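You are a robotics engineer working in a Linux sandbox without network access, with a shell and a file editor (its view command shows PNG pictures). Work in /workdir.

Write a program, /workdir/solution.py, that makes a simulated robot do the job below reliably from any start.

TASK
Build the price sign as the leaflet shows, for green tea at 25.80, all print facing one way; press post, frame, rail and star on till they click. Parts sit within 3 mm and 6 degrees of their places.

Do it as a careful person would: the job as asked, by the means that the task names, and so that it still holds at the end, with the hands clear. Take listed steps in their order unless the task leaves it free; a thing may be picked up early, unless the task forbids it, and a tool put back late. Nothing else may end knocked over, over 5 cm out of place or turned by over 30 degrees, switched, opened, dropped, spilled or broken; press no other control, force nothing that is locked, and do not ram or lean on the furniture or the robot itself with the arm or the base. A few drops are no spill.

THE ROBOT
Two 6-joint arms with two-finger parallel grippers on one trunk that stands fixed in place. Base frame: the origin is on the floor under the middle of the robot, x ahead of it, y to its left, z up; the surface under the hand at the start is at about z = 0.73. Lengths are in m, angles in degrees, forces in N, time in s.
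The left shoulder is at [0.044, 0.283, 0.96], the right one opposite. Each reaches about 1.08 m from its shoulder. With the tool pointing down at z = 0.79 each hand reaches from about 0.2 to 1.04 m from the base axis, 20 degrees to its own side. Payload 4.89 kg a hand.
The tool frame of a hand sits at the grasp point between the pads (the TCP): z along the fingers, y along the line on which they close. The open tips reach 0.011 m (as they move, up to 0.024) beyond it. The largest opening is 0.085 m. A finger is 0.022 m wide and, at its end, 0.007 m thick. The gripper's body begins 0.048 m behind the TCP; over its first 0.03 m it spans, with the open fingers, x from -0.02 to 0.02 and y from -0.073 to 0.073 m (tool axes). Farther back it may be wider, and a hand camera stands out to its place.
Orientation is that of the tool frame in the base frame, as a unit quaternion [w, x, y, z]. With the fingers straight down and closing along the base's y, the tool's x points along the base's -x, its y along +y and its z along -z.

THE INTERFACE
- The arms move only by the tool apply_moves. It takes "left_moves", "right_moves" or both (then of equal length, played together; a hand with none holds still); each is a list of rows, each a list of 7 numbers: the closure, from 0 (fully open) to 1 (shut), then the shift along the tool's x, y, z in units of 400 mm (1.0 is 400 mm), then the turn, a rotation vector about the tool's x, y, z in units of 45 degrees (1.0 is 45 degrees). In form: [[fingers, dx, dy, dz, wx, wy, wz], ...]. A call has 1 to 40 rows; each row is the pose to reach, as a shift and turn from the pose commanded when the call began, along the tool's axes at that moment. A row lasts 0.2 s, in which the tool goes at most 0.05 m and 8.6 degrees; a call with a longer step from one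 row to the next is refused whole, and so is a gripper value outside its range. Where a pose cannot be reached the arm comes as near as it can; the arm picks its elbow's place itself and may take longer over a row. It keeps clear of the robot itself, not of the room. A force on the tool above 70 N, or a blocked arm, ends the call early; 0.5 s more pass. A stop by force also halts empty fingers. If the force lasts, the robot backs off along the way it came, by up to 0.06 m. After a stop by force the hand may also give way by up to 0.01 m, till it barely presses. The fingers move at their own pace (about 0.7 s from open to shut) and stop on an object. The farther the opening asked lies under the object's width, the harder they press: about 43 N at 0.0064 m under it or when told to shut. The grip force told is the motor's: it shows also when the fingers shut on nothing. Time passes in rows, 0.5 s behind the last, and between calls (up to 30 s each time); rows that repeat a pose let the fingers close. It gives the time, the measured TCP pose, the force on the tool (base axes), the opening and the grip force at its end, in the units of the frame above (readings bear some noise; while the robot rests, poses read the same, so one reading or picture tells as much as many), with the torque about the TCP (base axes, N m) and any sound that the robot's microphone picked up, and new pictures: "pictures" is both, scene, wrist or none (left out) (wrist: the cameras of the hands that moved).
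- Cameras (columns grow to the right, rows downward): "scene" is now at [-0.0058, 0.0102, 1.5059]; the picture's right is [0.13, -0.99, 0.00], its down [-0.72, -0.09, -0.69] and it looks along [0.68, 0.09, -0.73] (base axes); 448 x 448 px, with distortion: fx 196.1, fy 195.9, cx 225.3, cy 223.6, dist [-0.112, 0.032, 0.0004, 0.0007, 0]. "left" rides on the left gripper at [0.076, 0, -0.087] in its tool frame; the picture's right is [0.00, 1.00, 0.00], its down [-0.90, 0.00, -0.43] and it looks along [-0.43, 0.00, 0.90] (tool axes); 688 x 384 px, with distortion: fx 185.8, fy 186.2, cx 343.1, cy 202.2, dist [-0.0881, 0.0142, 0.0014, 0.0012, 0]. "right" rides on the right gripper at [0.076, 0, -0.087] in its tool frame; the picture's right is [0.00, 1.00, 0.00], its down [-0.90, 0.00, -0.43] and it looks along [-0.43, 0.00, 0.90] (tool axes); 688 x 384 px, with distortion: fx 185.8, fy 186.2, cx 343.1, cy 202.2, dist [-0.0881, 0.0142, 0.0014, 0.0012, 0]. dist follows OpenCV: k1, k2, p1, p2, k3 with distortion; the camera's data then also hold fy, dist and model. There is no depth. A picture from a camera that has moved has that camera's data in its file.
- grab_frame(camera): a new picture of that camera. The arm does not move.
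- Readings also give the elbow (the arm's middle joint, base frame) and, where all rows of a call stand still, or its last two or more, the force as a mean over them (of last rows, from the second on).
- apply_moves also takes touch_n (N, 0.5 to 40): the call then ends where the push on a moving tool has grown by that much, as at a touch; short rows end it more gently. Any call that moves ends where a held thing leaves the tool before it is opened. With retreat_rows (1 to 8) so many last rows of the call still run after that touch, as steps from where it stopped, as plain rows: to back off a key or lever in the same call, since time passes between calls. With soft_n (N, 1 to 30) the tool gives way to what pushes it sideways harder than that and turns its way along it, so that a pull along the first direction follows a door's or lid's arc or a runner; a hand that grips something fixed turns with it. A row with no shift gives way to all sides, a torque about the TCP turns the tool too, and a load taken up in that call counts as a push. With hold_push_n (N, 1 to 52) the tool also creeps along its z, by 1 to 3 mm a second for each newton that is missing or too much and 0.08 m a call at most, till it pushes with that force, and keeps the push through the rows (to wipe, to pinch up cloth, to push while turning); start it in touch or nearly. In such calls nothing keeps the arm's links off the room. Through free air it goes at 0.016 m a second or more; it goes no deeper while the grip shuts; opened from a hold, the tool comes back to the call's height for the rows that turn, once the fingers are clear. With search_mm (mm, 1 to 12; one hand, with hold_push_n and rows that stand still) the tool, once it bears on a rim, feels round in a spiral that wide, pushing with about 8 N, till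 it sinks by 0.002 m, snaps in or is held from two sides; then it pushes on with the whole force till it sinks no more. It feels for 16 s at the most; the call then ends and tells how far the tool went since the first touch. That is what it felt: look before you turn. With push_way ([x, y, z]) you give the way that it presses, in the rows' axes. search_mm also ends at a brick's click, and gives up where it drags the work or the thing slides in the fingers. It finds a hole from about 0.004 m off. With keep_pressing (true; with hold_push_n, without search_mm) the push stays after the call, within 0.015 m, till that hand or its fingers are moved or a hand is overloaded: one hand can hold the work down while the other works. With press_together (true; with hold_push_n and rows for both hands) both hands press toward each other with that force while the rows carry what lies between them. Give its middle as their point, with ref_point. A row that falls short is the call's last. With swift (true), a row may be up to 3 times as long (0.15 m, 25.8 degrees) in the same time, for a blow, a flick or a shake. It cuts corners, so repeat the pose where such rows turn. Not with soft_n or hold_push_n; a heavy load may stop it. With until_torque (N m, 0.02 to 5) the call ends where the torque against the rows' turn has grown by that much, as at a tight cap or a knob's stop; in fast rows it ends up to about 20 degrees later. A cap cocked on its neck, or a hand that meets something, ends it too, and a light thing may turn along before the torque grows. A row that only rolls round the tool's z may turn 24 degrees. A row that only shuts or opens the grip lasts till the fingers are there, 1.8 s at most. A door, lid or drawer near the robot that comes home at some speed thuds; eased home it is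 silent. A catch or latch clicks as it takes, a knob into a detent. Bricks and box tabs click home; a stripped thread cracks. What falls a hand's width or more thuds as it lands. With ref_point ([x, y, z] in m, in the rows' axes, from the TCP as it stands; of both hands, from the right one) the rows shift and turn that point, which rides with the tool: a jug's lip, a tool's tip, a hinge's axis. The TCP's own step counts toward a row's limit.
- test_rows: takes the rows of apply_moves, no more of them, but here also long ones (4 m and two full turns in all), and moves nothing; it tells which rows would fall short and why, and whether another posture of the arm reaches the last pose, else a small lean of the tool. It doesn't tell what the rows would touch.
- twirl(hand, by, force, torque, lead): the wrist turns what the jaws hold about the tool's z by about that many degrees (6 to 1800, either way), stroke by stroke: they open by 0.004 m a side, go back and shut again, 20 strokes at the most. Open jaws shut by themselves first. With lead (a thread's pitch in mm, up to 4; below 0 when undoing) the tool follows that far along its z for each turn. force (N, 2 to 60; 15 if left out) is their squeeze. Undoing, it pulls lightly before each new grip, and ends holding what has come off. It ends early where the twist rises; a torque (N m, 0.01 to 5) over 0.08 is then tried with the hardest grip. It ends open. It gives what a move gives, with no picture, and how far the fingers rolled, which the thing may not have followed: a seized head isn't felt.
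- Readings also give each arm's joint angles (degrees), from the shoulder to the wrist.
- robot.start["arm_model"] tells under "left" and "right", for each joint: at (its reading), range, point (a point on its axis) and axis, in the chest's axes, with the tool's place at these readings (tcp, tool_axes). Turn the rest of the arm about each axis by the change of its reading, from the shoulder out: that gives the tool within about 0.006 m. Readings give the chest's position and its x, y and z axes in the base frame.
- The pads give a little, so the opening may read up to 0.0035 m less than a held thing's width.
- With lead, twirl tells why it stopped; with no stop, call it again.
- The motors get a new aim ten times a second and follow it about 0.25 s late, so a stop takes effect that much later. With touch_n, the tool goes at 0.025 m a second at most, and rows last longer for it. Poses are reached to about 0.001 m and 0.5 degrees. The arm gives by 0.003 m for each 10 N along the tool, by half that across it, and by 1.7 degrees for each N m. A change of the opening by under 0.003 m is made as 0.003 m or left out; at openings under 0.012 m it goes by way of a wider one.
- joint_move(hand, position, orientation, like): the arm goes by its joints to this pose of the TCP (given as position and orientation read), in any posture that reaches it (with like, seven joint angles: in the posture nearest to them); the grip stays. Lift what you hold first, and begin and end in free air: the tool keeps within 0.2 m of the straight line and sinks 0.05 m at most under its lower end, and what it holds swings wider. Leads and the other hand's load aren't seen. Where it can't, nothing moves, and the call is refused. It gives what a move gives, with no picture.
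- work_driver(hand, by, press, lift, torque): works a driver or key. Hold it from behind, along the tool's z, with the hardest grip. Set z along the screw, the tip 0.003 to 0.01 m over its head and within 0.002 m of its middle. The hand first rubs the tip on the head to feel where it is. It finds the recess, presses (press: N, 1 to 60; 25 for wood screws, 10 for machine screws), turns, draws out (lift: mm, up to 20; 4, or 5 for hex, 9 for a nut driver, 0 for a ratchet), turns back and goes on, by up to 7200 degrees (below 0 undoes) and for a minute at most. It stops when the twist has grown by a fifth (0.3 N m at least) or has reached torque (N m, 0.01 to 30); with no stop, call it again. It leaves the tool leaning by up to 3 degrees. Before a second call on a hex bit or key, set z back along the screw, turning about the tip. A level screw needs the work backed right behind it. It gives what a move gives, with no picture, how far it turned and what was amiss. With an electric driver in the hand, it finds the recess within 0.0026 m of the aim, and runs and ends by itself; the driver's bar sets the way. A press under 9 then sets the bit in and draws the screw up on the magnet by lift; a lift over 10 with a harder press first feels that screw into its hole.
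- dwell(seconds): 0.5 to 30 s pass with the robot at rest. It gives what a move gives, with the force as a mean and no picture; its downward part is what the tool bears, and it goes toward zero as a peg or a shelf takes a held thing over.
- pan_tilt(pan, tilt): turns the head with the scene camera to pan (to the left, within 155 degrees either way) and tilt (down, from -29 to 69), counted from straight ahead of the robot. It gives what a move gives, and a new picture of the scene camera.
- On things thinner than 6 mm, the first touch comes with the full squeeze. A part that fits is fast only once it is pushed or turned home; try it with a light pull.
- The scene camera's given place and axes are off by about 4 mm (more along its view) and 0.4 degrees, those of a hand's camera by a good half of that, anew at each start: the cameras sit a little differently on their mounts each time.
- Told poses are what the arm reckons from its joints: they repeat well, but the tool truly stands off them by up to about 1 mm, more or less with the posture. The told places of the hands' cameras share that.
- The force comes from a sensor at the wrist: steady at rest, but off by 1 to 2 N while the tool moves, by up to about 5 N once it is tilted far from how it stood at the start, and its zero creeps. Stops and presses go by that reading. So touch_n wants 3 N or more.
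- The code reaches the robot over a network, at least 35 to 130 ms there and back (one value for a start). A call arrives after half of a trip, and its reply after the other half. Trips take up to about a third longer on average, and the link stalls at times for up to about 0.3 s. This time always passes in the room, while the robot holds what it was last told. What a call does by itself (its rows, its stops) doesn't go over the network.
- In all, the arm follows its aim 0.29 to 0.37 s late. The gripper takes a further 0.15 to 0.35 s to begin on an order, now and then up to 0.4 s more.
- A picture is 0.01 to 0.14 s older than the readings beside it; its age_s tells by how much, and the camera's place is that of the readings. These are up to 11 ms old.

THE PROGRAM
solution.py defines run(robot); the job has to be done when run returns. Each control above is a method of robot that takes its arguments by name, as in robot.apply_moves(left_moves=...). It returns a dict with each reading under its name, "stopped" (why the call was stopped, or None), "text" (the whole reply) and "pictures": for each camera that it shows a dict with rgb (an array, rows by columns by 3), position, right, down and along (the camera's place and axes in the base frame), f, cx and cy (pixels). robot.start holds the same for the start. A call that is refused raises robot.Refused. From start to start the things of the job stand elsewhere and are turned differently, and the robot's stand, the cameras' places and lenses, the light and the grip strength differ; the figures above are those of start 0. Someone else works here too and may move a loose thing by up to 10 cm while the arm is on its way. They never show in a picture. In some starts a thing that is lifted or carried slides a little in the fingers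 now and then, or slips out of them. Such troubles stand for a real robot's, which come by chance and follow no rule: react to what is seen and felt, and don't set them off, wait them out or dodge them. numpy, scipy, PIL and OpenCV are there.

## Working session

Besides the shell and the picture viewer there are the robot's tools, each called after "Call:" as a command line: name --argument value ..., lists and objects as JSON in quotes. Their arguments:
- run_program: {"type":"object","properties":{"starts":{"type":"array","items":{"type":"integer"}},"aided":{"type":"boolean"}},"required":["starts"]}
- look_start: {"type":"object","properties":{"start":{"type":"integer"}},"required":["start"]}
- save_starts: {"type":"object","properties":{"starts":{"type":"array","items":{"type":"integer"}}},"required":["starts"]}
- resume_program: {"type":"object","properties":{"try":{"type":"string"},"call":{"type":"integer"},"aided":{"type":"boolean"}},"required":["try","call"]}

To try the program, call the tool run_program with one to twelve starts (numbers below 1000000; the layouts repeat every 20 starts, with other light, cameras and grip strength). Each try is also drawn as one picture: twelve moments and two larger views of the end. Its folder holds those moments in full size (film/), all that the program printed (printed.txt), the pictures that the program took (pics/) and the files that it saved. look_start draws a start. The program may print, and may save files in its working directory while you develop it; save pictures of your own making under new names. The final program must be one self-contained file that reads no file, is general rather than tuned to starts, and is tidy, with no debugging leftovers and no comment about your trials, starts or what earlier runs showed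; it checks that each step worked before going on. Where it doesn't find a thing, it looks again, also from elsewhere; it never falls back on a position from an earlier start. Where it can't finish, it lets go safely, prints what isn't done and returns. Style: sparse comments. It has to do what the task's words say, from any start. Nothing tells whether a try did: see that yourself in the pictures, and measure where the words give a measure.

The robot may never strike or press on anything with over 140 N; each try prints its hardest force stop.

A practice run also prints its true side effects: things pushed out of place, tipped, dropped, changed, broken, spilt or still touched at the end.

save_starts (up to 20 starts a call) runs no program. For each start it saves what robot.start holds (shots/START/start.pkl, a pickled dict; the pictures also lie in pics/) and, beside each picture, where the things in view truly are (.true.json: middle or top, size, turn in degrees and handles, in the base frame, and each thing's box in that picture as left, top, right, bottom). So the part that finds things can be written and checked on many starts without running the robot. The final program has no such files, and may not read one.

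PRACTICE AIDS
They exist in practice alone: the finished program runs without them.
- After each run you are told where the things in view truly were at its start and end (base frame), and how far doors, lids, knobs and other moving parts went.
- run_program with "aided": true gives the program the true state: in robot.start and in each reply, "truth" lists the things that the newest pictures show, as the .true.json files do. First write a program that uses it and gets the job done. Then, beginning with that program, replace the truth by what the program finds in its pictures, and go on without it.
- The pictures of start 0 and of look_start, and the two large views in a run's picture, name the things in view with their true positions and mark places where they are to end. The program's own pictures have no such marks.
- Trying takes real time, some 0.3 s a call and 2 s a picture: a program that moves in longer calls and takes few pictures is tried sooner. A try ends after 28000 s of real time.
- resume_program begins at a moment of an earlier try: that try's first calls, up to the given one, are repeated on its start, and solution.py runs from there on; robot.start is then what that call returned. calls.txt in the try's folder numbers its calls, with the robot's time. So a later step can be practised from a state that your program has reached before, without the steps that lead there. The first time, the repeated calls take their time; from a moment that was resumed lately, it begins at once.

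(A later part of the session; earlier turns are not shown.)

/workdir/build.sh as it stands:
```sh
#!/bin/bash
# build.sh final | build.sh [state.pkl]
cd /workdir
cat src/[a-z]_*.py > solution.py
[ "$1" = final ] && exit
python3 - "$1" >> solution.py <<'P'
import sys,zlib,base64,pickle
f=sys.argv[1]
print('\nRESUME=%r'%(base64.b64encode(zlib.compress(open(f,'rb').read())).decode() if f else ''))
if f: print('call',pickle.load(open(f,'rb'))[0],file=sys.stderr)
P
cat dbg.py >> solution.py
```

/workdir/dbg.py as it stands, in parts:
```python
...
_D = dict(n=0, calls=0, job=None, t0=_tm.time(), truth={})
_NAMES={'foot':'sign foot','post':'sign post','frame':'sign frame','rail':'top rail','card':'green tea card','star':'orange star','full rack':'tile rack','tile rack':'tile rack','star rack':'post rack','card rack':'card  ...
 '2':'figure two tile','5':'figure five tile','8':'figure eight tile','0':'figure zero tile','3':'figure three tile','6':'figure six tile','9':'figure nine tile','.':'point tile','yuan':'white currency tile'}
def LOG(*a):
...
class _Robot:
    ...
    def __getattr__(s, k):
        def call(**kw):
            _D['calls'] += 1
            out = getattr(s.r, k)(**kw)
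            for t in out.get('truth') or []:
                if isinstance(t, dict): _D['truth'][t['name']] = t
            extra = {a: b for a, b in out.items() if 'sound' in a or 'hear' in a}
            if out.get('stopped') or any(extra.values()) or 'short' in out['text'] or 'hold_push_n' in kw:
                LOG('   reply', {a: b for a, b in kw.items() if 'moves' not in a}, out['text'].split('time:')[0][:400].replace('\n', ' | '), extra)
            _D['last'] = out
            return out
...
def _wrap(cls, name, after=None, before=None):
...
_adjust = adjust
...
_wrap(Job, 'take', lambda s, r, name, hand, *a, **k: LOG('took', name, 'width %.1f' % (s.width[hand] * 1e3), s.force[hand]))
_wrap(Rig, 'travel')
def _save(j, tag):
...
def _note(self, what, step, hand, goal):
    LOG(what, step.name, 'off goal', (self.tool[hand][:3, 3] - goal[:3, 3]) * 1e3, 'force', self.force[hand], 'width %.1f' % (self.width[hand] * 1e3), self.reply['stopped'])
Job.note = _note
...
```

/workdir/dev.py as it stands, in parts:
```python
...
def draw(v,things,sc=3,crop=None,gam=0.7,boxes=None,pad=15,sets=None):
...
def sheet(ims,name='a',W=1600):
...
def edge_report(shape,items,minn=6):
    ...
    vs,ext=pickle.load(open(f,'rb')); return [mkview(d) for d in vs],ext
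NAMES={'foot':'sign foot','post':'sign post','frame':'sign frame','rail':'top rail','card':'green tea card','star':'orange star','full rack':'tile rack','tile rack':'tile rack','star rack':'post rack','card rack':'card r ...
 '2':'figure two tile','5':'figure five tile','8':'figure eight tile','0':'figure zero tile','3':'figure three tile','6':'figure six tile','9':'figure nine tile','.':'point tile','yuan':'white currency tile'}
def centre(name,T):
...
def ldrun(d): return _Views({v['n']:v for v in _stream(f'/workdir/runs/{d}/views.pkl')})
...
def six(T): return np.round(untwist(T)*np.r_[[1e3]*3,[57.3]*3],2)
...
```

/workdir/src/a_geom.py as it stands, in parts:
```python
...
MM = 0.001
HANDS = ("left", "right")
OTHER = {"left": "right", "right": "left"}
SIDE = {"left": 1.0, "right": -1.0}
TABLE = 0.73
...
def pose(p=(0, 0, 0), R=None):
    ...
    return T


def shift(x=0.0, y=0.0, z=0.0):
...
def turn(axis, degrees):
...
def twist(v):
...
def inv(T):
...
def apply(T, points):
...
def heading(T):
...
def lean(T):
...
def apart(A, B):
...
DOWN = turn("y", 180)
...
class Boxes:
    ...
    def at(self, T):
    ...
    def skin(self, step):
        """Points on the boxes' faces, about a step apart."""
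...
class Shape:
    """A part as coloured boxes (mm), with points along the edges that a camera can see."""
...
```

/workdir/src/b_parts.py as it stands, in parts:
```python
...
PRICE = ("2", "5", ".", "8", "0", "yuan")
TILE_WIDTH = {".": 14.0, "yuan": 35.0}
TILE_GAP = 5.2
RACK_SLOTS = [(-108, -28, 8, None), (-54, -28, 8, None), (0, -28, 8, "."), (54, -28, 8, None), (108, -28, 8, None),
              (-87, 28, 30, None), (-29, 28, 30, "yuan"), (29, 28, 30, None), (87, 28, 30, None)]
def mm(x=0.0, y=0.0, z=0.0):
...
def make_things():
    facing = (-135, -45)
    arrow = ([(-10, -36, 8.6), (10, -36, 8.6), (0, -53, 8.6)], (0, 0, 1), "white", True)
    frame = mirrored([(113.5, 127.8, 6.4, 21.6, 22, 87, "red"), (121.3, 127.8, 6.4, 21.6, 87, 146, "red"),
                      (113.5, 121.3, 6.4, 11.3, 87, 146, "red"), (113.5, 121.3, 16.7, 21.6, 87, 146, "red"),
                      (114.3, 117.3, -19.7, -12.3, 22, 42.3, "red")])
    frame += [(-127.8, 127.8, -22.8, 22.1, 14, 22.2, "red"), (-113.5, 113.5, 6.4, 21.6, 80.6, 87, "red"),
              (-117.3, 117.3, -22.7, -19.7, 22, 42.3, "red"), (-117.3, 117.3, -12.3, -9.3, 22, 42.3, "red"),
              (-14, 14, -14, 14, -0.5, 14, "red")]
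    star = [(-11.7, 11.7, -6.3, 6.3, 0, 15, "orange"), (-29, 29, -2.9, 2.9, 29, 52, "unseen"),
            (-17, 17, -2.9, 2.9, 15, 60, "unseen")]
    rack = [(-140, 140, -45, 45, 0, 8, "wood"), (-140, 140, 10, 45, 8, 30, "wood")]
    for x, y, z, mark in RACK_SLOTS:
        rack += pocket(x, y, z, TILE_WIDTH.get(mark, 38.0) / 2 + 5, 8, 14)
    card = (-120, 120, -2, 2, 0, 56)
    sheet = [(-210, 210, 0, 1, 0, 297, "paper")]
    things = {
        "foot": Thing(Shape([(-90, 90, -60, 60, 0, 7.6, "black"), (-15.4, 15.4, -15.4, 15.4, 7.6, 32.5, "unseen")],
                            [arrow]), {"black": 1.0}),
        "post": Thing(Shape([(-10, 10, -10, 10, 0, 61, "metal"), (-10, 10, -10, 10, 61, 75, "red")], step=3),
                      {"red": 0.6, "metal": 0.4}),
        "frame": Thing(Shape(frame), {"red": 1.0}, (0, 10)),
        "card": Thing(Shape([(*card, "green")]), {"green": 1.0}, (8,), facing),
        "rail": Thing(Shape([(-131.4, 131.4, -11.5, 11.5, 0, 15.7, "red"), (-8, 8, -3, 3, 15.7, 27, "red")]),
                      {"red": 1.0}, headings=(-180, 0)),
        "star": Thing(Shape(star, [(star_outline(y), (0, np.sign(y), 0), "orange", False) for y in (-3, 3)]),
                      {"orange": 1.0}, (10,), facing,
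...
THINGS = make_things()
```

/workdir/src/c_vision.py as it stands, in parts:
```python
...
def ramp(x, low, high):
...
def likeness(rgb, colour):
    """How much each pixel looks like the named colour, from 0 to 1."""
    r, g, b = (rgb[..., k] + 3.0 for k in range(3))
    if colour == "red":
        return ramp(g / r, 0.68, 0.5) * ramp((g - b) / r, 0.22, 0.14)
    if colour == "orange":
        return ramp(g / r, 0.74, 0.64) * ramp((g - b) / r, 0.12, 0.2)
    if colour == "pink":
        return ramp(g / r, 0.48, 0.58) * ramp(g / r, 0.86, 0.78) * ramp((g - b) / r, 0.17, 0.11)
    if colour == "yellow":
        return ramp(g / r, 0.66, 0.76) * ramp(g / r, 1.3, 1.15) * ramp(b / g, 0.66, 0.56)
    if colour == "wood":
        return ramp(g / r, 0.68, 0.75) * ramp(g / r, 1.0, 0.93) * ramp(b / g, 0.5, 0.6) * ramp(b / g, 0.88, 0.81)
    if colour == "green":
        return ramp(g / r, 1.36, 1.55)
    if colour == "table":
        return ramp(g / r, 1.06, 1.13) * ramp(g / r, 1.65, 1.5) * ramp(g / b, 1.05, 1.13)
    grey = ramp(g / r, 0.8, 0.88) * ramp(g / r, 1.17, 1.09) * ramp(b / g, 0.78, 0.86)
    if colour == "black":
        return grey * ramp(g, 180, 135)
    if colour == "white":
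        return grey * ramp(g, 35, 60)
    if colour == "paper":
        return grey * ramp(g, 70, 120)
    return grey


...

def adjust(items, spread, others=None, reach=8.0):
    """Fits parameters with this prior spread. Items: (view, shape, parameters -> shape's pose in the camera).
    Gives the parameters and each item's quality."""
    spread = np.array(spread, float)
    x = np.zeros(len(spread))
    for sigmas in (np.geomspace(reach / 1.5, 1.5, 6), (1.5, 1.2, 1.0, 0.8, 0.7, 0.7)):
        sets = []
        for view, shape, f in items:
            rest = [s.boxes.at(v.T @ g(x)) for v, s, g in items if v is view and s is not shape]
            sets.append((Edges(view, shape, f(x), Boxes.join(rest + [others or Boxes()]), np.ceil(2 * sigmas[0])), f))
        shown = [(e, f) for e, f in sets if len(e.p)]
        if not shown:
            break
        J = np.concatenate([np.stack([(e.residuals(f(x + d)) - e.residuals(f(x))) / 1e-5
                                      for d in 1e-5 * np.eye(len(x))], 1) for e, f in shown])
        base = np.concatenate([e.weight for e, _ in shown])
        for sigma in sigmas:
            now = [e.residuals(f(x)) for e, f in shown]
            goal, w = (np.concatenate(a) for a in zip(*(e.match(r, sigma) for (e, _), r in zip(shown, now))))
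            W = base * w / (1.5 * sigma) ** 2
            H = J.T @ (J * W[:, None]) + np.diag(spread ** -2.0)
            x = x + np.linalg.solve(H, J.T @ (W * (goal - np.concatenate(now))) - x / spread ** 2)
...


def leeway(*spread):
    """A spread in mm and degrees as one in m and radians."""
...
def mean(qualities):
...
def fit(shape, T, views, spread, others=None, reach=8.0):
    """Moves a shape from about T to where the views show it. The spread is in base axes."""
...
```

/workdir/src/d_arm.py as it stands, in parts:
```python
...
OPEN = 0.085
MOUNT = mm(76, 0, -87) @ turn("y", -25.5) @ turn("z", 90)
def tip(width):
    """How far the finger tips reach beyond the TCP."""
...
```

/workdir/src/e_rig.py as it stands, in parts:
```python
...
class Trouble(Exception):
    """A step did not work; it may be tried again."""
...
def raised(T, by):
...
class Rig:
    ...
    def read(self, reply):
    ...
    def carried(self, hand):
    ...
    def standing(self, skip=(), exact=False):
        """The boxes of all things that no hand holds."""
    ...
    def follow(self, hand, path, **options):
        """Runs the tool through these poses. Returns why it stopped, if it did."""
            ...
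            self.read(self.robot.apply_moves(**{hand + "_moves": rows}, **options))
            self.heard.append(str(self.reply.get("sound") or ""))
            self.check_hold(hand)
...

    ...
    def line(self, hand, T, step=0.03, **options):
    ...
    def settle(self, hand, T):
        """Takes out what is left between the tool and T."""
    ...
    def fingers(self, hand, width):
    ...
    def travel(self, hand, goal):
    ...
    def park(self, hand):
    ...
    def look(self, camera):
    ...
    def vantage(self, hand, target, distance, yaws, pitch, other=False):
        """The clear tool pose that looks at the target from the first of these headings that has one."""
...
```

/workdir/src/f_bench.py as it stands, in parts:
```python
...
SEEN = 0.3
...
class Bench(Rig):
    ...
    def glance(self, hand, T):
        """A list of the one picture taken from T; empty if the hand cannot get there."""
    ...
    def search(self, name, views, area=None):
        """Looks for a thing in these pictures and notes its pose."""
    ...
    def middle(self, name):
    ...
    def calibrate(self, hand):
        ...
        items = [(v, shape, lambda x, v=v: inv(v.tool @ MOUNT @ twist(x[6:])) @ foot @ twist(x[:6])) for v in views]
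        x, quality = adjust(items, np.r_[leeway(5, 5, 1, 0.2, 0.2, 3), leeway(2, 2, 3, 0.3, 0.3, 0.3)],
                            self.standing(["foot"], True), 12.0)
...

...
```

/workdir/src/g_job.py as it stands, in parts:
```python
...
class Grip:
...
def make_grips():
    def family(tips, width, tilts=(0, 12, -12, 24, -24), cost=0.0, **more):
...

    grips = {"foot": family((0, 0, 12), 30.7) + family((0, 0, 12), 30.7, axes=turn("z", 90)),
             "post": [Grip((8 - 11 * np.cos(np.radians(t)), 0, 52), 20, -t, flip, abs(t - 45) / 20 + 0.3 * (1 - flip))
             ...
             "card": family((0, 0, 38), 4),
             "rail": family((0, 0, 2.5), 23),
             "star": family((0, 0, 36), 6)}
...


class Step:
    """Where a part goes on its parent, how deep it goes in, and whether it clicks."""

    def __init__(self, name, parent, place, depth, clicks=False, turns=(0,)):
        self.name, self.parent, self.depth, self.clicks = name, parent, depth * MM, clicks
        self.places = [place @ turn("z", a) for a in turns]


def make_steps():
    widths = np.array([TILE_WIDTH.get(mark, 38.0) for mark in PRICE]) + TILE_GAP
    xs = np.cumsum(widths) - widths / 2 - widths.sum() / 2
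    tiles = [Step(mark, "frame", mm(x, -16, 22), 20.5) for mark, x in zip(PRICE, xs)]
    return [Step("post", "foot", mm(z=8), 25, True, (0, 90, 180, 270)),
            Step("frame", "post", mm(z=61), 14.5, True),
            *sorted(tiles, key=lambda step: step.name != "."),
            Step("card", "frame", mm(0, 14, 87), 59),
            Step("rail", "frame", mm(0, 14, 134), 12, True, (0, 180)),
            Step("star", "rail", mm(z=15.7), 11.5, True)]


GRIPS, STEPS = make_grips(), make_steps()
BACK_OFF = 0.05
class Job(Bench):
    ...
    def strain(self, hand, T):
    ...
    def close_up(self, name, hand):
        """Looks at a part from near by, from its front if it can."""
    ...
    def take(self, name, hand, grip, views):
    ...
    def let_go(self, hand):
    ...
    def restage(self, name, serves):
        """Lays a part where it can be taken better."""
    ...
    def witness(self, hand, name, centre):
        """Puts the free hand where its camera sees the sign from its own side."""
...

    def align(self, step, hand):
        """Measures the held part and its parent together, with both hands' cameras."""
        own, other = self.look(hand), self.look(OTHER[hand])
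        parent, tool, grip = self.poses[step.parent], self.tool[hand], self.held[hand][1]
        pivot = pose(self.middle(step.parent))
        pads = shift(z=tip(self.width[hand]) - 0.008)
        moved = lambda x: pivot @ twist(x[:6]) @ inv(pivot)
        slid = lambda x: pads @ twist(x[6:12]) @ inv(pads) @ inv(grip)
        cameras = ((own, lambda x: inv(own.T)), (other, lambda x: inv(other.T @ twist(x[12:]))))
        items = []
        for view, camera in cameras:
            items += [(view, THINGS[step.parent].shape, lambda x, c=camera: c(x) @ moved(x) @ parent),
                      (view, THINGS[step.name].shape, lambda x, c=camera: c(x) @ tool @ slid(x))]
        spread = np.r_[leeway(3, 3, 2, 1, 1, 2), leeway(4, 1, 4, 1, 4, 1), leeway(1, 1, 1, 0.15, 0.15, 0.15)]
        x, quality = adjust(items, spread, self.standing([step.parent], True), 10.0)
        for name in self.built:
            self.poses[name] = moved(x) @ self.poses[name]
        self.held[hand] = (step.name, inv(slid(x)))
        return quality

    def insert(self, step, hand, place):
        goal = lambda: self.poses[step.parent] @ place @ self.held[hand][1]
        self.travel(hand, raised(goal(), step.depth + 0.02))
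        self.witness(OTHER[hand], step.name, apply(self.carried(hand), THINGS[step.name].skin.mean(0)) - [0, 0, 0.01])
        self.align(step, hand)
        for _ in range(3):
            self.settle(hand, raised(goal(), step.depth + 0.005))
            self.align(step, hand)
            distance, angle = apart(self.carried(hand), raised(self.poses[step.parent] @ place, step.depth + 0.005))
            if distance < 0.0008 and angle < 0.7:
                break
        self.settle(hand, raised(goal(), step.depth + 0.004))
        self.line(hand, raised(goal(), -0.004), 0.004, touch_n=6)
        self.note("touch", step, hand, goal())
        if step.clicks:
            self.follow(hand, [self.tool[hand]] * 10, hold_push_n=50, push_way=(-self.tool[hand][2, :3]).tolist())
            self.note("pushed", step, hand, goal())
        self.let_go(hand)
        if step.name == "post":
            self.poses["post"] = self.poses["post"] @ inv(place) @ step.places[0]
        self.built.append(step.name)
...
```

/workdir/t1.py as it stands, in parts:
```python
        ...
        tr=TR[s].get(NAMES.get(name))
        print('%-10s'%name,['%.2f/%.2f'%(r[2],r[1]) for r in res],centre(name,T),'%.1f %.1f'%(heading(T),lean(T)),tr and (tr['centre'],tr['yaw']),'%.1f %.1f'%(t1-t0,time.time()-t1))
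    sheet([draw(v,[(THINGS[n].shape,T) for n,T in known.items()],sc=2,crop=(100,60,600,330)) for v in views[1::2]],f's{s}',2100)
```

View /workdir/v/a.png

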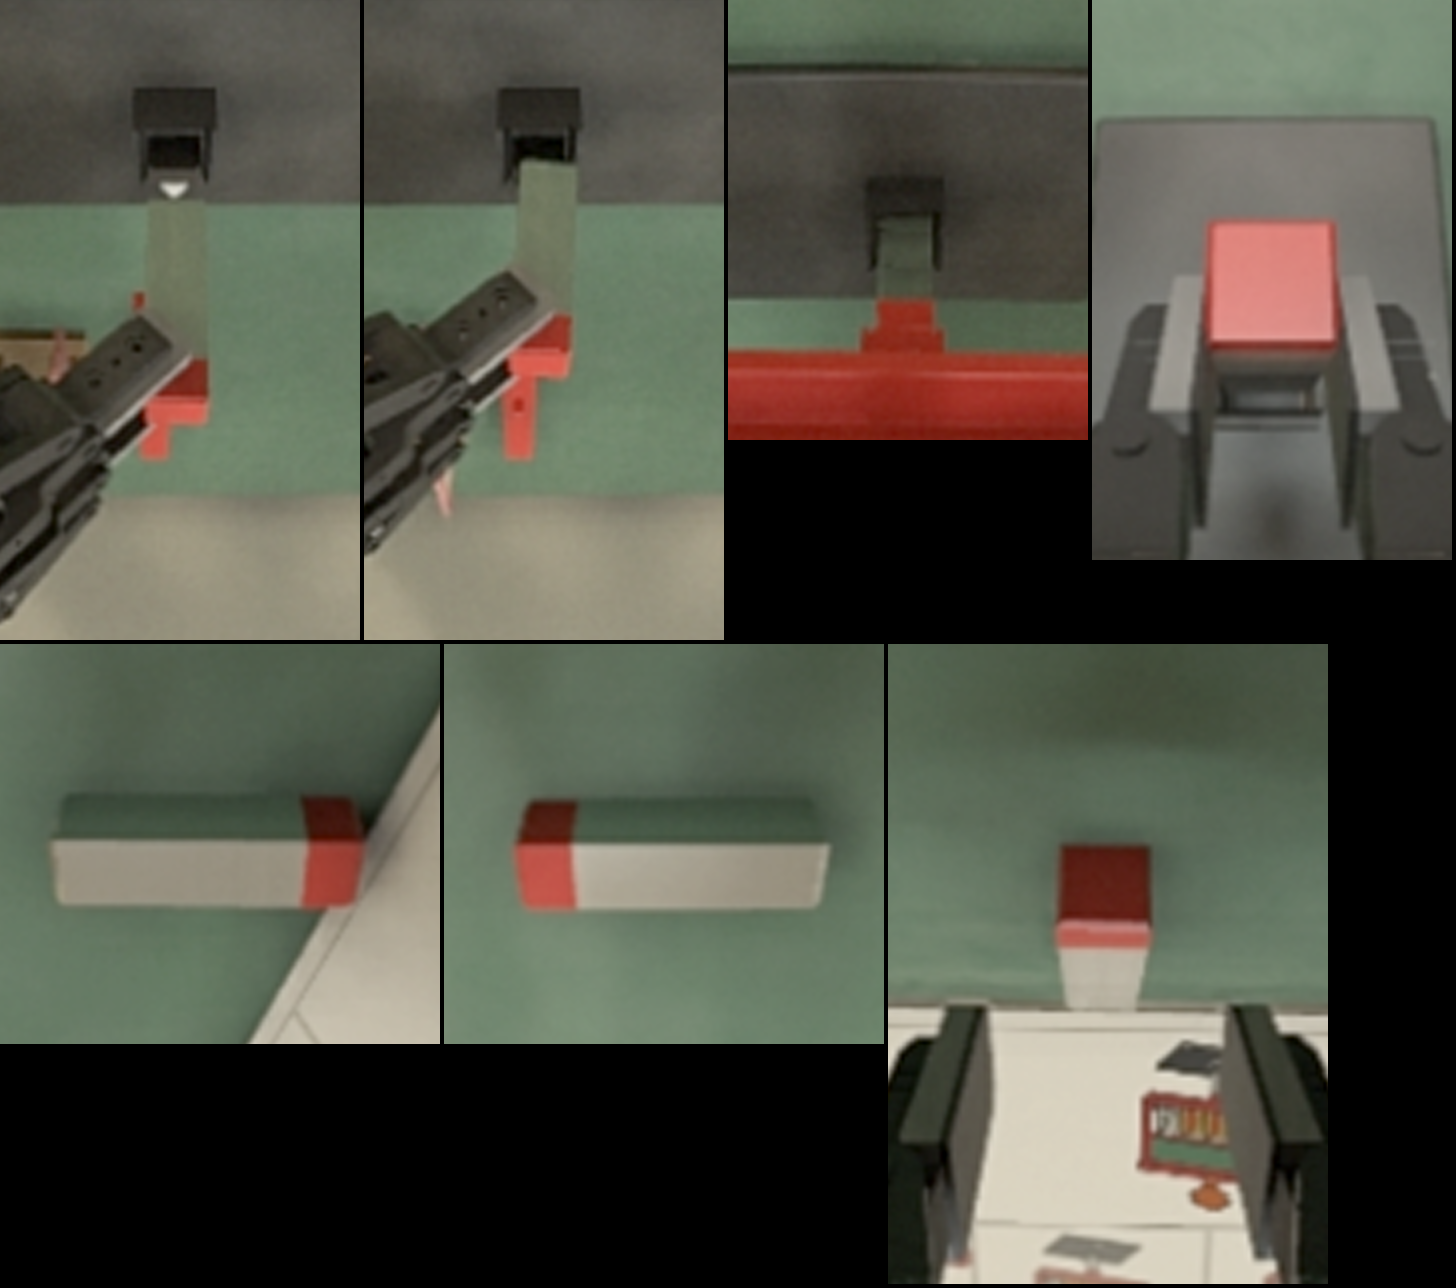

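```bash
cd /workdir && python3 - <<'E'
def sub(p,*pairs):
    s=open(p).read()
    for a,b in zip(pairs[::2],pairs[1::2]):
        assert a in s,(p,a)
        s=s.replace(a,b)
    open(p,'w').write(s)
open('/workdir/ed.py','w').write('''def sub(p,*pairs):
    s=open(p).read()
    for a,b in zip(pairs[::2],pairs[1::2]):
        assert s.count(a)==1,(p,s.count(a),a)
        s=s.replace(a,b)
    open(p,'w').write(s)
def cut(p,a,b,new):
    s=open(p).read(); i=s.index(a); k=s.index(b,i) if b else len(s); open(p,'w').write(s[:i]+new+s[k:])
''')
sub('src/c_vision.py','''    grey = ramp(g / r, 0.8, 0.88)''','''    if colour == "metal":
        return ramp(g / r, 0.84, 0.91) * ramp(g / r, 1.22, 1.11) * ramp(b / g, 0.62, 0.72)
    grey = ramp(g / r, 0.8, 0.88)''',
'''        return grey * ramp(g, 180, 135)
    if colour == "white":
        return grey * ramp(g, 35, 60)
    if colour == "paper":
        return grey * ramp(g, 70, 120)
    return grey
''','''        return np.maximum(grey * ramp(g, 180, 135), ramp(np.maximum(r, g), 45, 32))
    return grey * (ramp(g, 70, 120) if colour == "paper" else ramp(g, 35, 60))
''',
'def adjust(items, spread, others=None, reach=8.0):','def adjust(items, spread, others=None, reach=8.0, start=None):',
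'    x = np.zeros(len(spread))\n','    x = np.zeros(len(spread)) if start is None else start\n',
'base = np.concatenate([e.weight for e, _ in shown])','base = np.concatenate([e.weight / max(e.weight.sum() / 40, 1) for e, _ in shown])')
sub('src/e_rig.py','self.reply.get("sound")','self.reply.get("heard")')
sub('src/f_bench.py','leeway(5, 5, 1, 0.2, 0.2, 3), leeway(2, 2, 3, 0.3, 0.3, 0.3)','leeway(5, 5, 0.05, 0.02, 0.02, 3), leeway(2, 2, 3, 0.25, 0.25, 0.25)')
sub('dbg.py','def adjust(items, spread, others=None, reach=8.0):\n    x, q = _adjust(items, spread, others, reach)','def adjust(items, *a, **k):\n    x, q = _adjust(items, *a, **k)',
"if 'sound' in a or 'hear' in a}","if 'hear' in a and b}",
"if out.get('stopped') or any","if (out.get('stopped') and 'as was asked' not in out['stopped']) or any",
"out['text'].split('time:')[0][:400].replace('\\n', ' | ')","out['stopped'], [l for l in out['text'].split('\\n') if l.split(':')[0] not in out][:3]",
"'width %.1f' % (self.width[hand] * 1e3), self.reply['stopped'])","'width %.1f' % (self.width[hand] * 1e3), bool(self.reply['stopped']))")
E
cat > t4.py <<'E'
exec(open('dev.py').read())
V=ldrun('011_start8')
foot=shift(0.451,0.079,TABLE)@turn('z',180); shape=THINGS['foot'].shape
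M={}
for h,ns in zip(HANDS,((9,10,11,12),(13,14,15,16))):
  for zs in (1,0.05):
    views=[V[n] for n in ns]
    items = [(v, shape, lambda x, v=v: inv(v.tool @ MOUNT @ twist(x[6:])) @ foot @ twist(x[:6])) for v in views]
    x,q=adjust(items, np.r_[leeway(5, 5, zs, zs/5, zs/5, 3), leeway(2, 2, 3, 0.25, 0.25, 0.25)],None,12.)
    print(six(twist(x[:6])),six(twist(x[6:])),q); M[h]=MOUNT@twist(x[6:])
for n in range(17,99): V[n].T=V[n].tool@M[V[n].hand]
for name,ns in (('frame',(31,32)),('.',(39,40)),('2',(49,50)),('0',(73,74)),('card',(89,90)),('post',(19,20))):
    T=V[ns[1]+1].poses[name] if name!='post' else V[20].poses[name]
    for k in (ns[:1],ns[1:],ns):
        T2,q=fit(THINGS[name].shape,T,[V[n] for n in k],leeway(5,5,5,2,2,2),THINGS['tile rack'].shape.boxes.at(V[39].poses['tile rack'])); print(name,k,centre(name,T2)*1e3,q)
# frame model on the sign
sh=THINGS['frame'].shape; items=[]
for n in (41,42,47,48,51,52,59,60,69,70,75,76,81,82,91,92,97,98):
    T,q=fit(sh,V[n].poses['frame'],[V[n]],leeway(3,3,3,.5,.5,1)); items.append((V[n],inv(V[n].T)@T)); print(n,V[n].hand,T[:3,3]*1e3,'%.1f %.1f'%(heading(T),lean(T)),q)
edge_report(sh,items[:8]+[(V[n],inv(V[n].T)@fit(sh,V[33].poses['frame'],[V[n]],leeway(3,3,3,.5,.5,1))[0]) for n in (31,32)],12)
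E
python3 t4.py
```

```text
[-0.15  0.82  2.17 -0.13 -0.19 -0.24] [-0.37  0.74 -1.69 -0.16  0.01  0.12] [0.615  0.8379 0.904  0.7742]
[-0.36  0.71  0.01 -0.   -0.   -0.25] [-0.31 -0.37 -0.25 -0.11  0.02  0.14] [0.4896 0.8052 0.9186 0.568 ]
[-0.23  1.34  1.91  0.06 -0.07 -0.19] [ 0.22 -0.74 -1.97  0.07  0.07  0.02] [0.8665 0.8125 0.9432 0.8721]
[-0.3   0.94  0.01  0.   -0.   -0.06] [ 0.73 -1.94 -0.66  0.07  0.   -0.1 ] [0.8292 0.6882 0.9307 0.8668]
frame (31,) [683.6475 373.2614 814.5616] [0.8614]
frame (32,) [684.4831 372.0569 815.594 ] [0.7575]
frame (31, 32) [684.3431 372.5923 813.9366] [0.8174 0.7353]
. (39,) [ 520.7896 -222.1933  768.711 ] [0.6794]
. (40,) [ 523.7927 -224.1696  769.9118] [0.8577]
. (39, 40) [ 523.0932 -221.5031  766.0069] [0.6505 0.8166]
2 (49,) [ 537.0743 -273.6402  767.8471] [0.6197]
2 (50,) [ 539.452  -275.3822  769.0868] [0.8572]
2 (49, 50) [ 538.8438 -273.1521  765.8323] [0.5625 0.8509]
0 (73,) [ 547.7265 -122.6438  790.0598] [0.9367]
0 (74,) [ 550.2286 -125.0169  792.2808] [0.8645]
0 (73, 74) [ 549.4493 -122.1257  788.2603] [0.8816 0.8794]
card (89,) [574.2911 378.6029 765.1521] [0.7086]
card (90,) [574.5796 377.553  766.3274] [0.4156]
card (89, 90) [574.5583 378.6813 764.7324] [0.6979 0.3225]
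post (19,) [727.993   73.5308 737.7587] [0.469]
post (20,) [728.0561  73.6617 737.4855] [0.6484]
post (19, 20) [727.9037  73.5593 737.8289] [0.4819 0.4776]
41 right [451.828   80.9162 804.0902] -179.4 1.1 [0.8157]
42 left [452.4233  82.1555 801.3773] -179.6 1.2 [0.7804]
47 right [451.4687  82.2914 803.5507] -179.2 0.3 [0.8493]
48 left [452.3101  83.9587 801.943 ] -179.1 0.2 [0.7492]
51 right [450.8561  82.0835 803.3739] -179.3 0.2 [0.7901]
52 left [452.2441  83.9341 802.508 ] -179.4 0.1 [0.6137]
59 right [451.4004  81.7123 803.4504] -179.3 0.5 [0.3229]
60 left [451.8625  83.1817 801.7202] -179.6 0.4 [0.6044]
69 right [451.2418  82.1333 804.3954] -179.3 0.3 [0.7794]
70 left [451.9405  83.7605 802.0576] -179.5 0.1 [0.5707]
75 right [450.7475  82.4101 804.7796] -179.2 0.4 [0.6283]
76 left [452.241   83.2061 801.9482] -179.5 0.5 [0.5212]
81 right [451.8657  80.8654 802.5963] -179.5 1.1 [0.8698]
82 left [452.2356  82.1414 801.2924] -179.1 0.8 [0.5415]
91 left [451.9584  81.9905 806.1521] -179.3 0.6 [0.5399]
92 right [453.0026  80.058  802.3997] -179.3 0.5 [0.811]
97 left [451.885   82.4811 807.5604] -179.6 0.1 [0.5022]
98 right [452.6237  80.4255 802.8216] -179.5 0.3 [0.8087]
z [-127.8    6.4    0. ] -> [-127.8    6.7    0. ] sd [0.1 0.2 0. ] n 124 / 146
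z [-117.3  -22.7    0. ] -> [-118.1  -22.3    0. ] sd [0.4 0.7 0. ] n 13 / 25
z [-113.5    6.4    0. ] -> [-113.5    5.9    0. ] sd [0.2 0.3 0. ] n 37 / 132
z [-113.5   11.3    0. ] -> [-113.4   11.4    0. ] sd [0.2 0.2 0. ] n 39 / 66
z [-113.5   16.7    0. ] -> [-113.2   16.3    0. ] sd [0.2 0.2 0. ] n 27 / 58
z [-113.5   21.6    0. ] -> [-114.4   22.     0. ] sd [0.2 0.2 0. ] n 69 / 112
z [113.5   6.4   0. ] -> [113.2   6.2   0. ] sd [0.1 0.1 0. ] n 79 / 181
z [113.5  11.3   0. ] -> [113.8  11.6   0. ] sd [0.1 0.1 0. ] n 75 / 85
z [113.5  16.7   0. ] -> [113.1  16.    0. ] sd [0.2 0.1 0. ] n 54 / 81
z [113.5  21.6   0. ] -> [113.7  21.6   0. ] sd [0.1 0.1 0. ] n 116 / 130
z [117.3 -22.7   0. ] -> [117.4 -22.6   0. ] sd [0.6 0.8 0. ] n 21 / 25
z [127.8   6.4   0. ] -> [127.6   6.3   0. ] sd [0.2 0.2 0. ] n 147 / 164
y [-127.8    0.    22.2] -> [-127.8    0.    21.4] sd [0.3 0.  0.7] n 29 / 34
y [117.3   0.   42.3] -> [117.1   0.   43.3] sd [0.3 0.  0.6] n 12 / 16
y [127.8   0.   22.2] -> [127.9   0.   21.7] sd [0.2 0.  0.5] n 32 / 38
x [  0.  -22.8  14. ] -> [  0.  -22.6  14.2] sd [0.  0.4 0.4] n 140 / 160
x [  0.  -22.7  42.3] -> [  0.  -22.6  40.5] sd [0.  0.1 0.1] n 177 / 278
x [  0.  -19.7  42.3] -> [  0.  -19.8  40.3] sd [0.  0.1 0.2] n 81 / 290
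x [  0.  -14.   -0.5] -> [  0.  -15.2  -1.6] sd [0.  0.8 0.8] n 16 / 28
x [  0.  -12.3  42.3] -> [  0.  -12.3  43.8] sd [0.  0.1 0.2] n 129 / 312
x [ 0.  -9.3 42.3] -> [ 0. -9. 43.] sd [0.  0.1 0.1] n 171 / 296
x [ 0.   6.4 80.6] -> [ 0.   6.3 79.8] sd [0.  0.1 0.1] n 165 / 241
x [ 0.   6.4 87. ] -> [ 0.   6.6 86.6] sd [0.  0.  0.1] n 212 / 268
x [ 0.  21.6 87. ] -> [ 0.  21.5 87.3] sd [0.  0.1 0.1] n 203 / 262
x [ 0.  22.1 22.2] -> [ 0.  23.5 20.7] sd [0.  0.5 0.4] n 108 / 140
```

```bash
cd /workdir && cat > t4.py <<'E'
exec(open('dev.py').read())
for run in ('011_start8','010_start8'):
  V=ldrun(run)
  foot=shift(0.451,0.079,TABLE)@turn('z',180); shape=THINGS['foot'].shape
  for h,ns in zip(HANDS,((9,10,11,12),(13,14,15,16))):
    for zs in (3,0.05):
      views=[V[n] for n in ns]
      items = [(v, shape, lambda x, v=v: inv(v.tool @ MOUNT @ twist(x[6:12])) @ foot @ twist(x[:6])@np.diag([1+x[12],1+x[13],1,1])) for v in views]
      x=None
      for it in range(2): x,q=adjust(items, np.r_[leeway(5, 5, zs, .01,.01, 3), leeway(2, 2, 4, 0.25, 0.25, 0.25),.02,.02],None,12. if x is None else 3.,x)
      print(h,six(twist(x[:6])),six(twist(x[6:12])),x[12:]*[90,60],q)
  break
V=ldrun('011_start8')
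sheet([draw(V[9],[],8,(215,140,300,200)),draw(V[15],[],8,(250,85,335,145)),draw(V[13],[],8,(215,140,300,200)),draw(V[42],[],5,(230,90,460,260))])
E
python3 t4.py
```

```text
left [ 0.07  0.65  4.4  -0.   -0.   -0.27] [-0.54  2.04 -2.42 -0.17  0.05  0.16] [-0.4593 -0.4105] [0.6503 0.8616 0.9264 0.8184]
left [-0.31  0.69  0.01 -0.   -0.   -0.27] [-0.27 -0.57 -0.16 -0.14  0.    0.14] [ 0.0106 -0.0852] [0.5062 0.7876 0.9212 0.5592]
right [-0.1   1.55  3.83  0.   -0.   -0.25] [ 0.06  0.46 -2.52  0.08  0.09  0.05] [-0.3793 -0.3575] [0.882  0.8774 0.9601 0.8916]
right [-0.3   0.83  0.01  0.   -0.   -0.08] [ 0.7  -1.97 -1.03  0.08  0.02 -0.09] [ 0.327  -0.2405] [0.8603 0.7599 0.9275 0.869 ]
```

View /workdir/v/a.png

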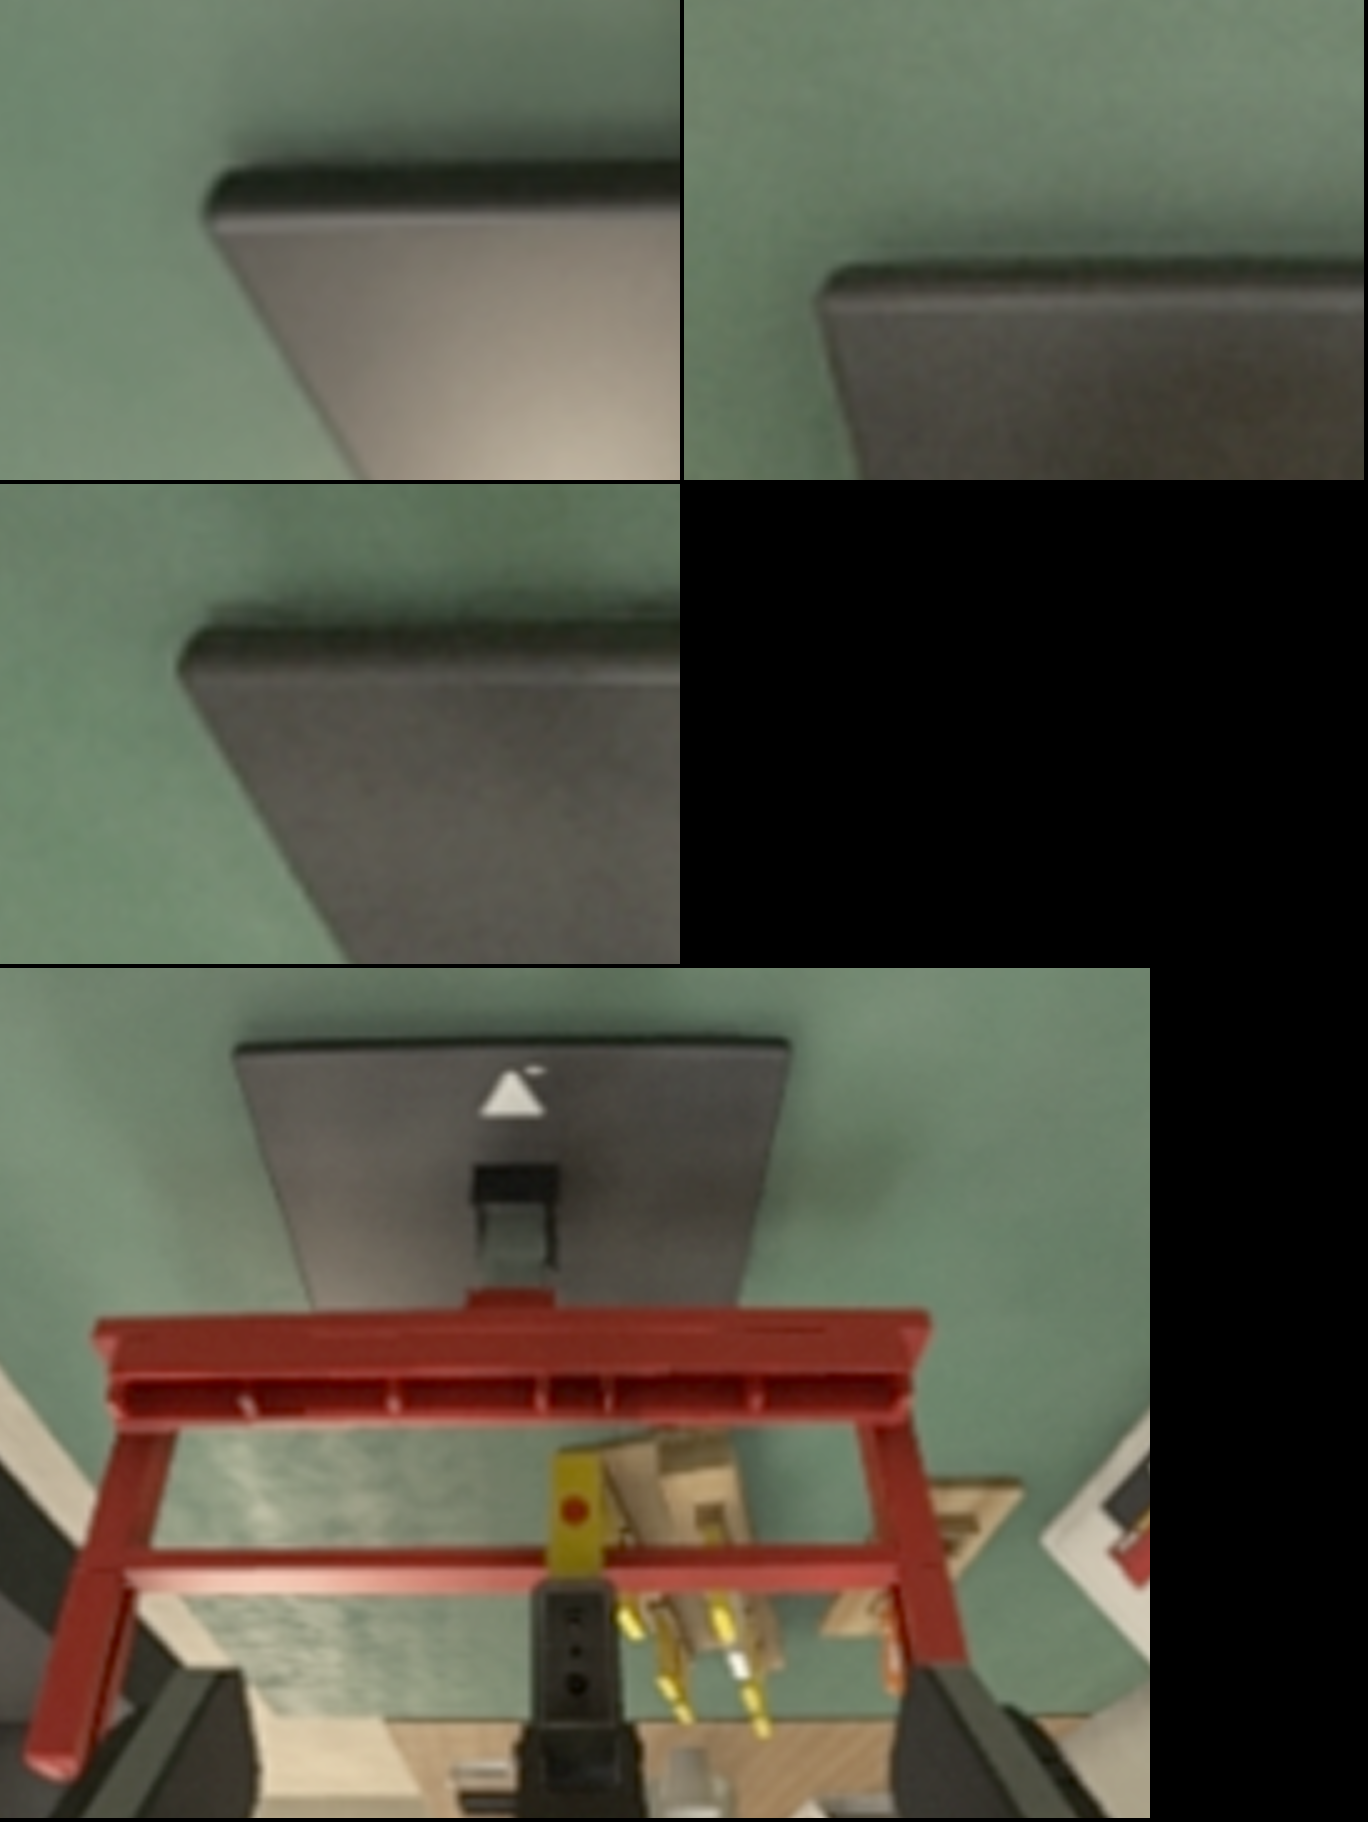

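```bash
cd /workdir
python3 - <<'E'
from ed import *
sub('src/b_parts.py','(-10, -36, 8.6), (10, -36, 8.6), (0, -53, 8.6)','(-10, -36, 12.2), (10, -36, 12.2), (0, -53, 12.2)',
'''Shape([(-90, 90, -60, 60, 0, 7.6, "black"), (-15.4, 15.4, -15.4, 15.4, 7.6, 32.5, "unseen")],
                            [arrow]), {"black": 1.0}),''','''Shape([(-89.8, 89.8, -59.8, 59.8, 2, 10.3, "black"), (-15.4, 15.4, -15.4, 15.4, 10.3, 33, "unseen")],
                            [arrow]), {"black": 1.0}, solid=[(-90, 90, -60, 60, 0, 12), (-15.4, 15.4, -15.4, 15.4, 12, 33)]),''',
'(-127.8, 127.8, -22.8, 22.1, 14, 22.2, "red")','(-127.8, 127.8, -22.7, 22.7, 14, 22, "red")',
'''(-14, 14, -14, 14, -0.5, 14, "red")]
''','''(-14.5, 14.5, -14.5, 14.5, -1, 14, "red")]
    frame += [(x - 1.5, x + 1.5, -19.7, -12.3, 22, 42.3, "red") for x in TILE_EDGES[1:-1]]
''',
'TILE_GAP = 5.2\n','''TILE_EDGES = np.cumsum([0] + [TILE_WIDTH.get(mark, 38.0) + 5.2 for mark in PRICE])
TILE_EDGES -= TILE_EDGES[-1] / 2
''')
sub('src/g_job.py','family((0, 0, 12), 30.7) + family((0, 0, 12), 30.7, axes','family((0, 0, 16), 30.7) + family((0, 0, 16), 30.7, axes',
'"rail": family((0, 0, 2.5), 23)','"rail": family((0, 0, 4), 23)')
cut('src/g_job.py','class Step:','GRIPS, STEPS =','''class Step:
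    """Where a part goes on the first of its guides, how deep it goes in, and whether it clicks."""

    def __init__(self, name, guides, place, depth, clicks=False, turns=(0,)):
        self.name, self.guides, self.depth, self.clicks = name, guides, depth * MM, clicks
        self.places = [place @ turn("z", a) for a in turns]


def make_steps():
    tiles = [Step(mark, ["frame"], mm(x, -16, 24), 18.5) for mark, x in zip(PRICE, (TILE_EDGES[1:] + TILE_EDGES[:-1]) / 2)]
    return [Step("post", ["foot"], mm(z=12), 21, True, (0, 90, 180, 270)),
            Step("frame", ["foot", "post"], mm(z=72), 16, True),
            *sorted(tiles, key=lambda step: step.name != "."),
            Step("card", ["frame"], mm(0, 14, 87.5), 58.5),
            Step("rail", ["frame"], mm(0, 14, 134), 12, True, (0, 180)),
            Step("star", ["frame", "rail"], mm(0, 14, 149.7), 11.5, True)]


''')
cut('src/g_job.py','    def align(self','','''    def align(self, step, hand):
        """Measures the held part and the sign together, with both hands' cameras."""
        own, other = self.look(hand), self.look(OTHER[hand])
        tool, grip = self.tool[hand], self.held[hand][1]
        pivot = pose(self.middle(step.guides[0]))
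        pads = shift(z=tip(self.width[hand]) - 0.008)
        moved = lambda x: pivot @ twist(x[:6]) @ inv(pivot)
        slid = lambda x: pads @ twist(x[6:12]) @ inv(pads) @ inv(grip)
        items = []
        for view, camera in ((own, lambda x: inv(own.T)), (other, lambda x: inv(other.T @ twist(x[12:])))):
            items.append((view, THINGS[step.name].shape, lambda x, c=camera: c(x) @ tool @ slid(x)))
            items += [(view, THINGS[n].shape, lambda x, c=camera, T=self.poses[n]: c(x) @ moved(x) @ T) for n in step.guides]
        level = 0.2 if step.guides[0] == "foot" else 0.7
        spread = np.r_[leeway(3, 3, 1.5, level, level, 2), leeway(4, 0.7, 4, 0.7, 3, 0.7), leeway(1, 1, 2, 0.15, 0.15, 0.15)]
        x, quality = adjust(items, spread, self.standing(step.guides, True), 10.0)
        quality = quality.reshape(2, -1)
        if not np.nanmax(np.r_[quality[1, 1:], 0]) > SEEN:
            raise Trouble("the sign is not where it was")
        for name in self.built:
            self.poses[name] = moved(x) @ self.poses[name]
        self.held[hand] = (step.name, inv(slid(x)))

    def clicked(self):
        return any("snap" in sound or "click" in sound for sound in self.heard)

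    def push(self, hand, force, rows):
        self.follow(hand, [self.tool[hand]] * rows, hold_push_n=force, push_way=(-self.tool[hand][2, :3]).tolist())

    def insert(self, step, hand, place):
        seat = lambda: self.poses[step.guides[0]] @ place
        above = lambda height: raised(seat() @ self.held[hand][1], height)
        self.travel(hand, above(step.depth + 0.02))
        self.witness(OTHER[hand], step.name, apply(self.carried(hand), THINGS[step.name].skin.mean(0)) - [0, 0, 0.01])
        self.align(step, hand)
        for _ in range(3):
            self.line(hand, above(step.depth + 0.006), 0.01)
            before = above(0)
            self.align(step, hand)
            self.note("hover", step, hand, above(step.depth + 0.006))
            if np.all(np.array(apart(before, above(0))) < (0.002, 1.5)):
                break
        self.settle(hand, above(step.depth + 0.004))
        self.heard.clear()
        self.line(hand, above(-0.004), 0.003, touch_n=6)
        self.note("touch", step, hand, above(0))
        for force in (15, 22, 32, 42, 50):
            if step.clicks and not self.clicked() and (force < 25 or step.name != "post"):
                self.push(hand, force, 4)
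                self.note("pushed %d" % force, step, hand, above(0))
        self.let_go(hand)
        self.poses[step.name] = self.poses[step.guides[0]] @ step.places[0]
        self.built.append(step.name)
        if step.name == "post" and not self.clicked():
            self.fingers(hand, 0.0)
            top = self.poses["post"] @ mm(z=75) @ DOWN @ shift(z=-tip(0))
            top = min((top @ turn("z", a) for a in (0, 90, 180, 270)), key=lambda T: self.strain(hand, T))
            self.travel(hand, raised(top, 0.02))
            self.line(hand, raised(top, -0.003), 0.003, touch_n=6)
            self.note("top touch", step, hand, top)
            for force in (25, 35, 45, 52):
                if not self.clicked():
                    self.push(hand, force, 4)
                    self.note("top %d" % force, step, hand, top)
            self.line(hand, raised(top, 0.04))
        self.look(OTHER[hand])

    def find_again(self, name):
        centre = self.middle(name)
        hand = "left" if centre[1] > 0 else "right"
        self.park(OTHER[hand])
        self.fingers(hand, OPEN)
        outward = np.degrees(np.arctan2(centre[1] - 0.4 * SIDE[hand], centre[0]))
        views = []
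        for yaw, pitch in ((0, 40), (60, 25), (-60, 25)):
            views += self.glance(hand, self.vantage(hand, [*centre[:2], TABLE + 0.03], 0.32,
                                                    outward + yaw * np.array([1, 0.7, 0.4]), pitch))
        if not (THINGS[name].stances and self.search(name, views, centre[:2, None] + [-0.15, 0.15])):
            raise Trouble(f"the {name} is lost")

    def mount_part(self, step):
        for attempt in range(3):
            try:
                targets = [self.poses[step.guides[0]] @ place for place in step.places]
                direct = lambda T: self.plan(step.name, T, targets, step.depth + 0.02)
                plan = direct(self.poses[step.name])
                if not plan:
                    self.restage(step.name, direct)
                    plan = direct(self.poses[step.name])
                hand, grip, k = plan
                self.fingers(hand, OPEN)
                self.take(step.name, hand, grip, self.close_up(step.name, hand))
                return self.insert(step, hand, step.places[k])
            except Trouble:
                if any(self.held.values()):
                    raise
                self.find_again(step.name)
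''')
sub('dbg.py',"_wrap(Rig, 'travel')","_wrap(Rig, 'travel'); _wrap(Job, 'insert'); _wrap(Job, 'close_up'); _wrap(Job, 'restage')",
"if isinstance(t, dict): _D['truth'][t['name']] = t","""if isinstance(t, dict):
                    o = _D['truth'].get(t['name'])
                    if o and np.abs(np.array(o['centre']) - t['centre']).max() > 0.004 and t['name'] not in [_NAMES[h[0]] for h in _D['job'].held.values() if h]:
                        LOG('TRUTH moved', t['name'], o['centre'], o['yaw'], '->', t['centre'], t['yaw'], t['tilt'])
                    _D['truth'][t['name']] = t""")
E
./build.sh && python3 -c "import solution" && cat > lg.sh <<'E'
#!/bin/bash
# lg.sh run-dir-glob pattern
for d in /workdir/runs/$1; do echo "## $(basename $d)"; grep -E "$2" $d/log.txt | cut -c1-${3:-200}; done
E
chmod +x lg.sh
```

```text
(no output)
```

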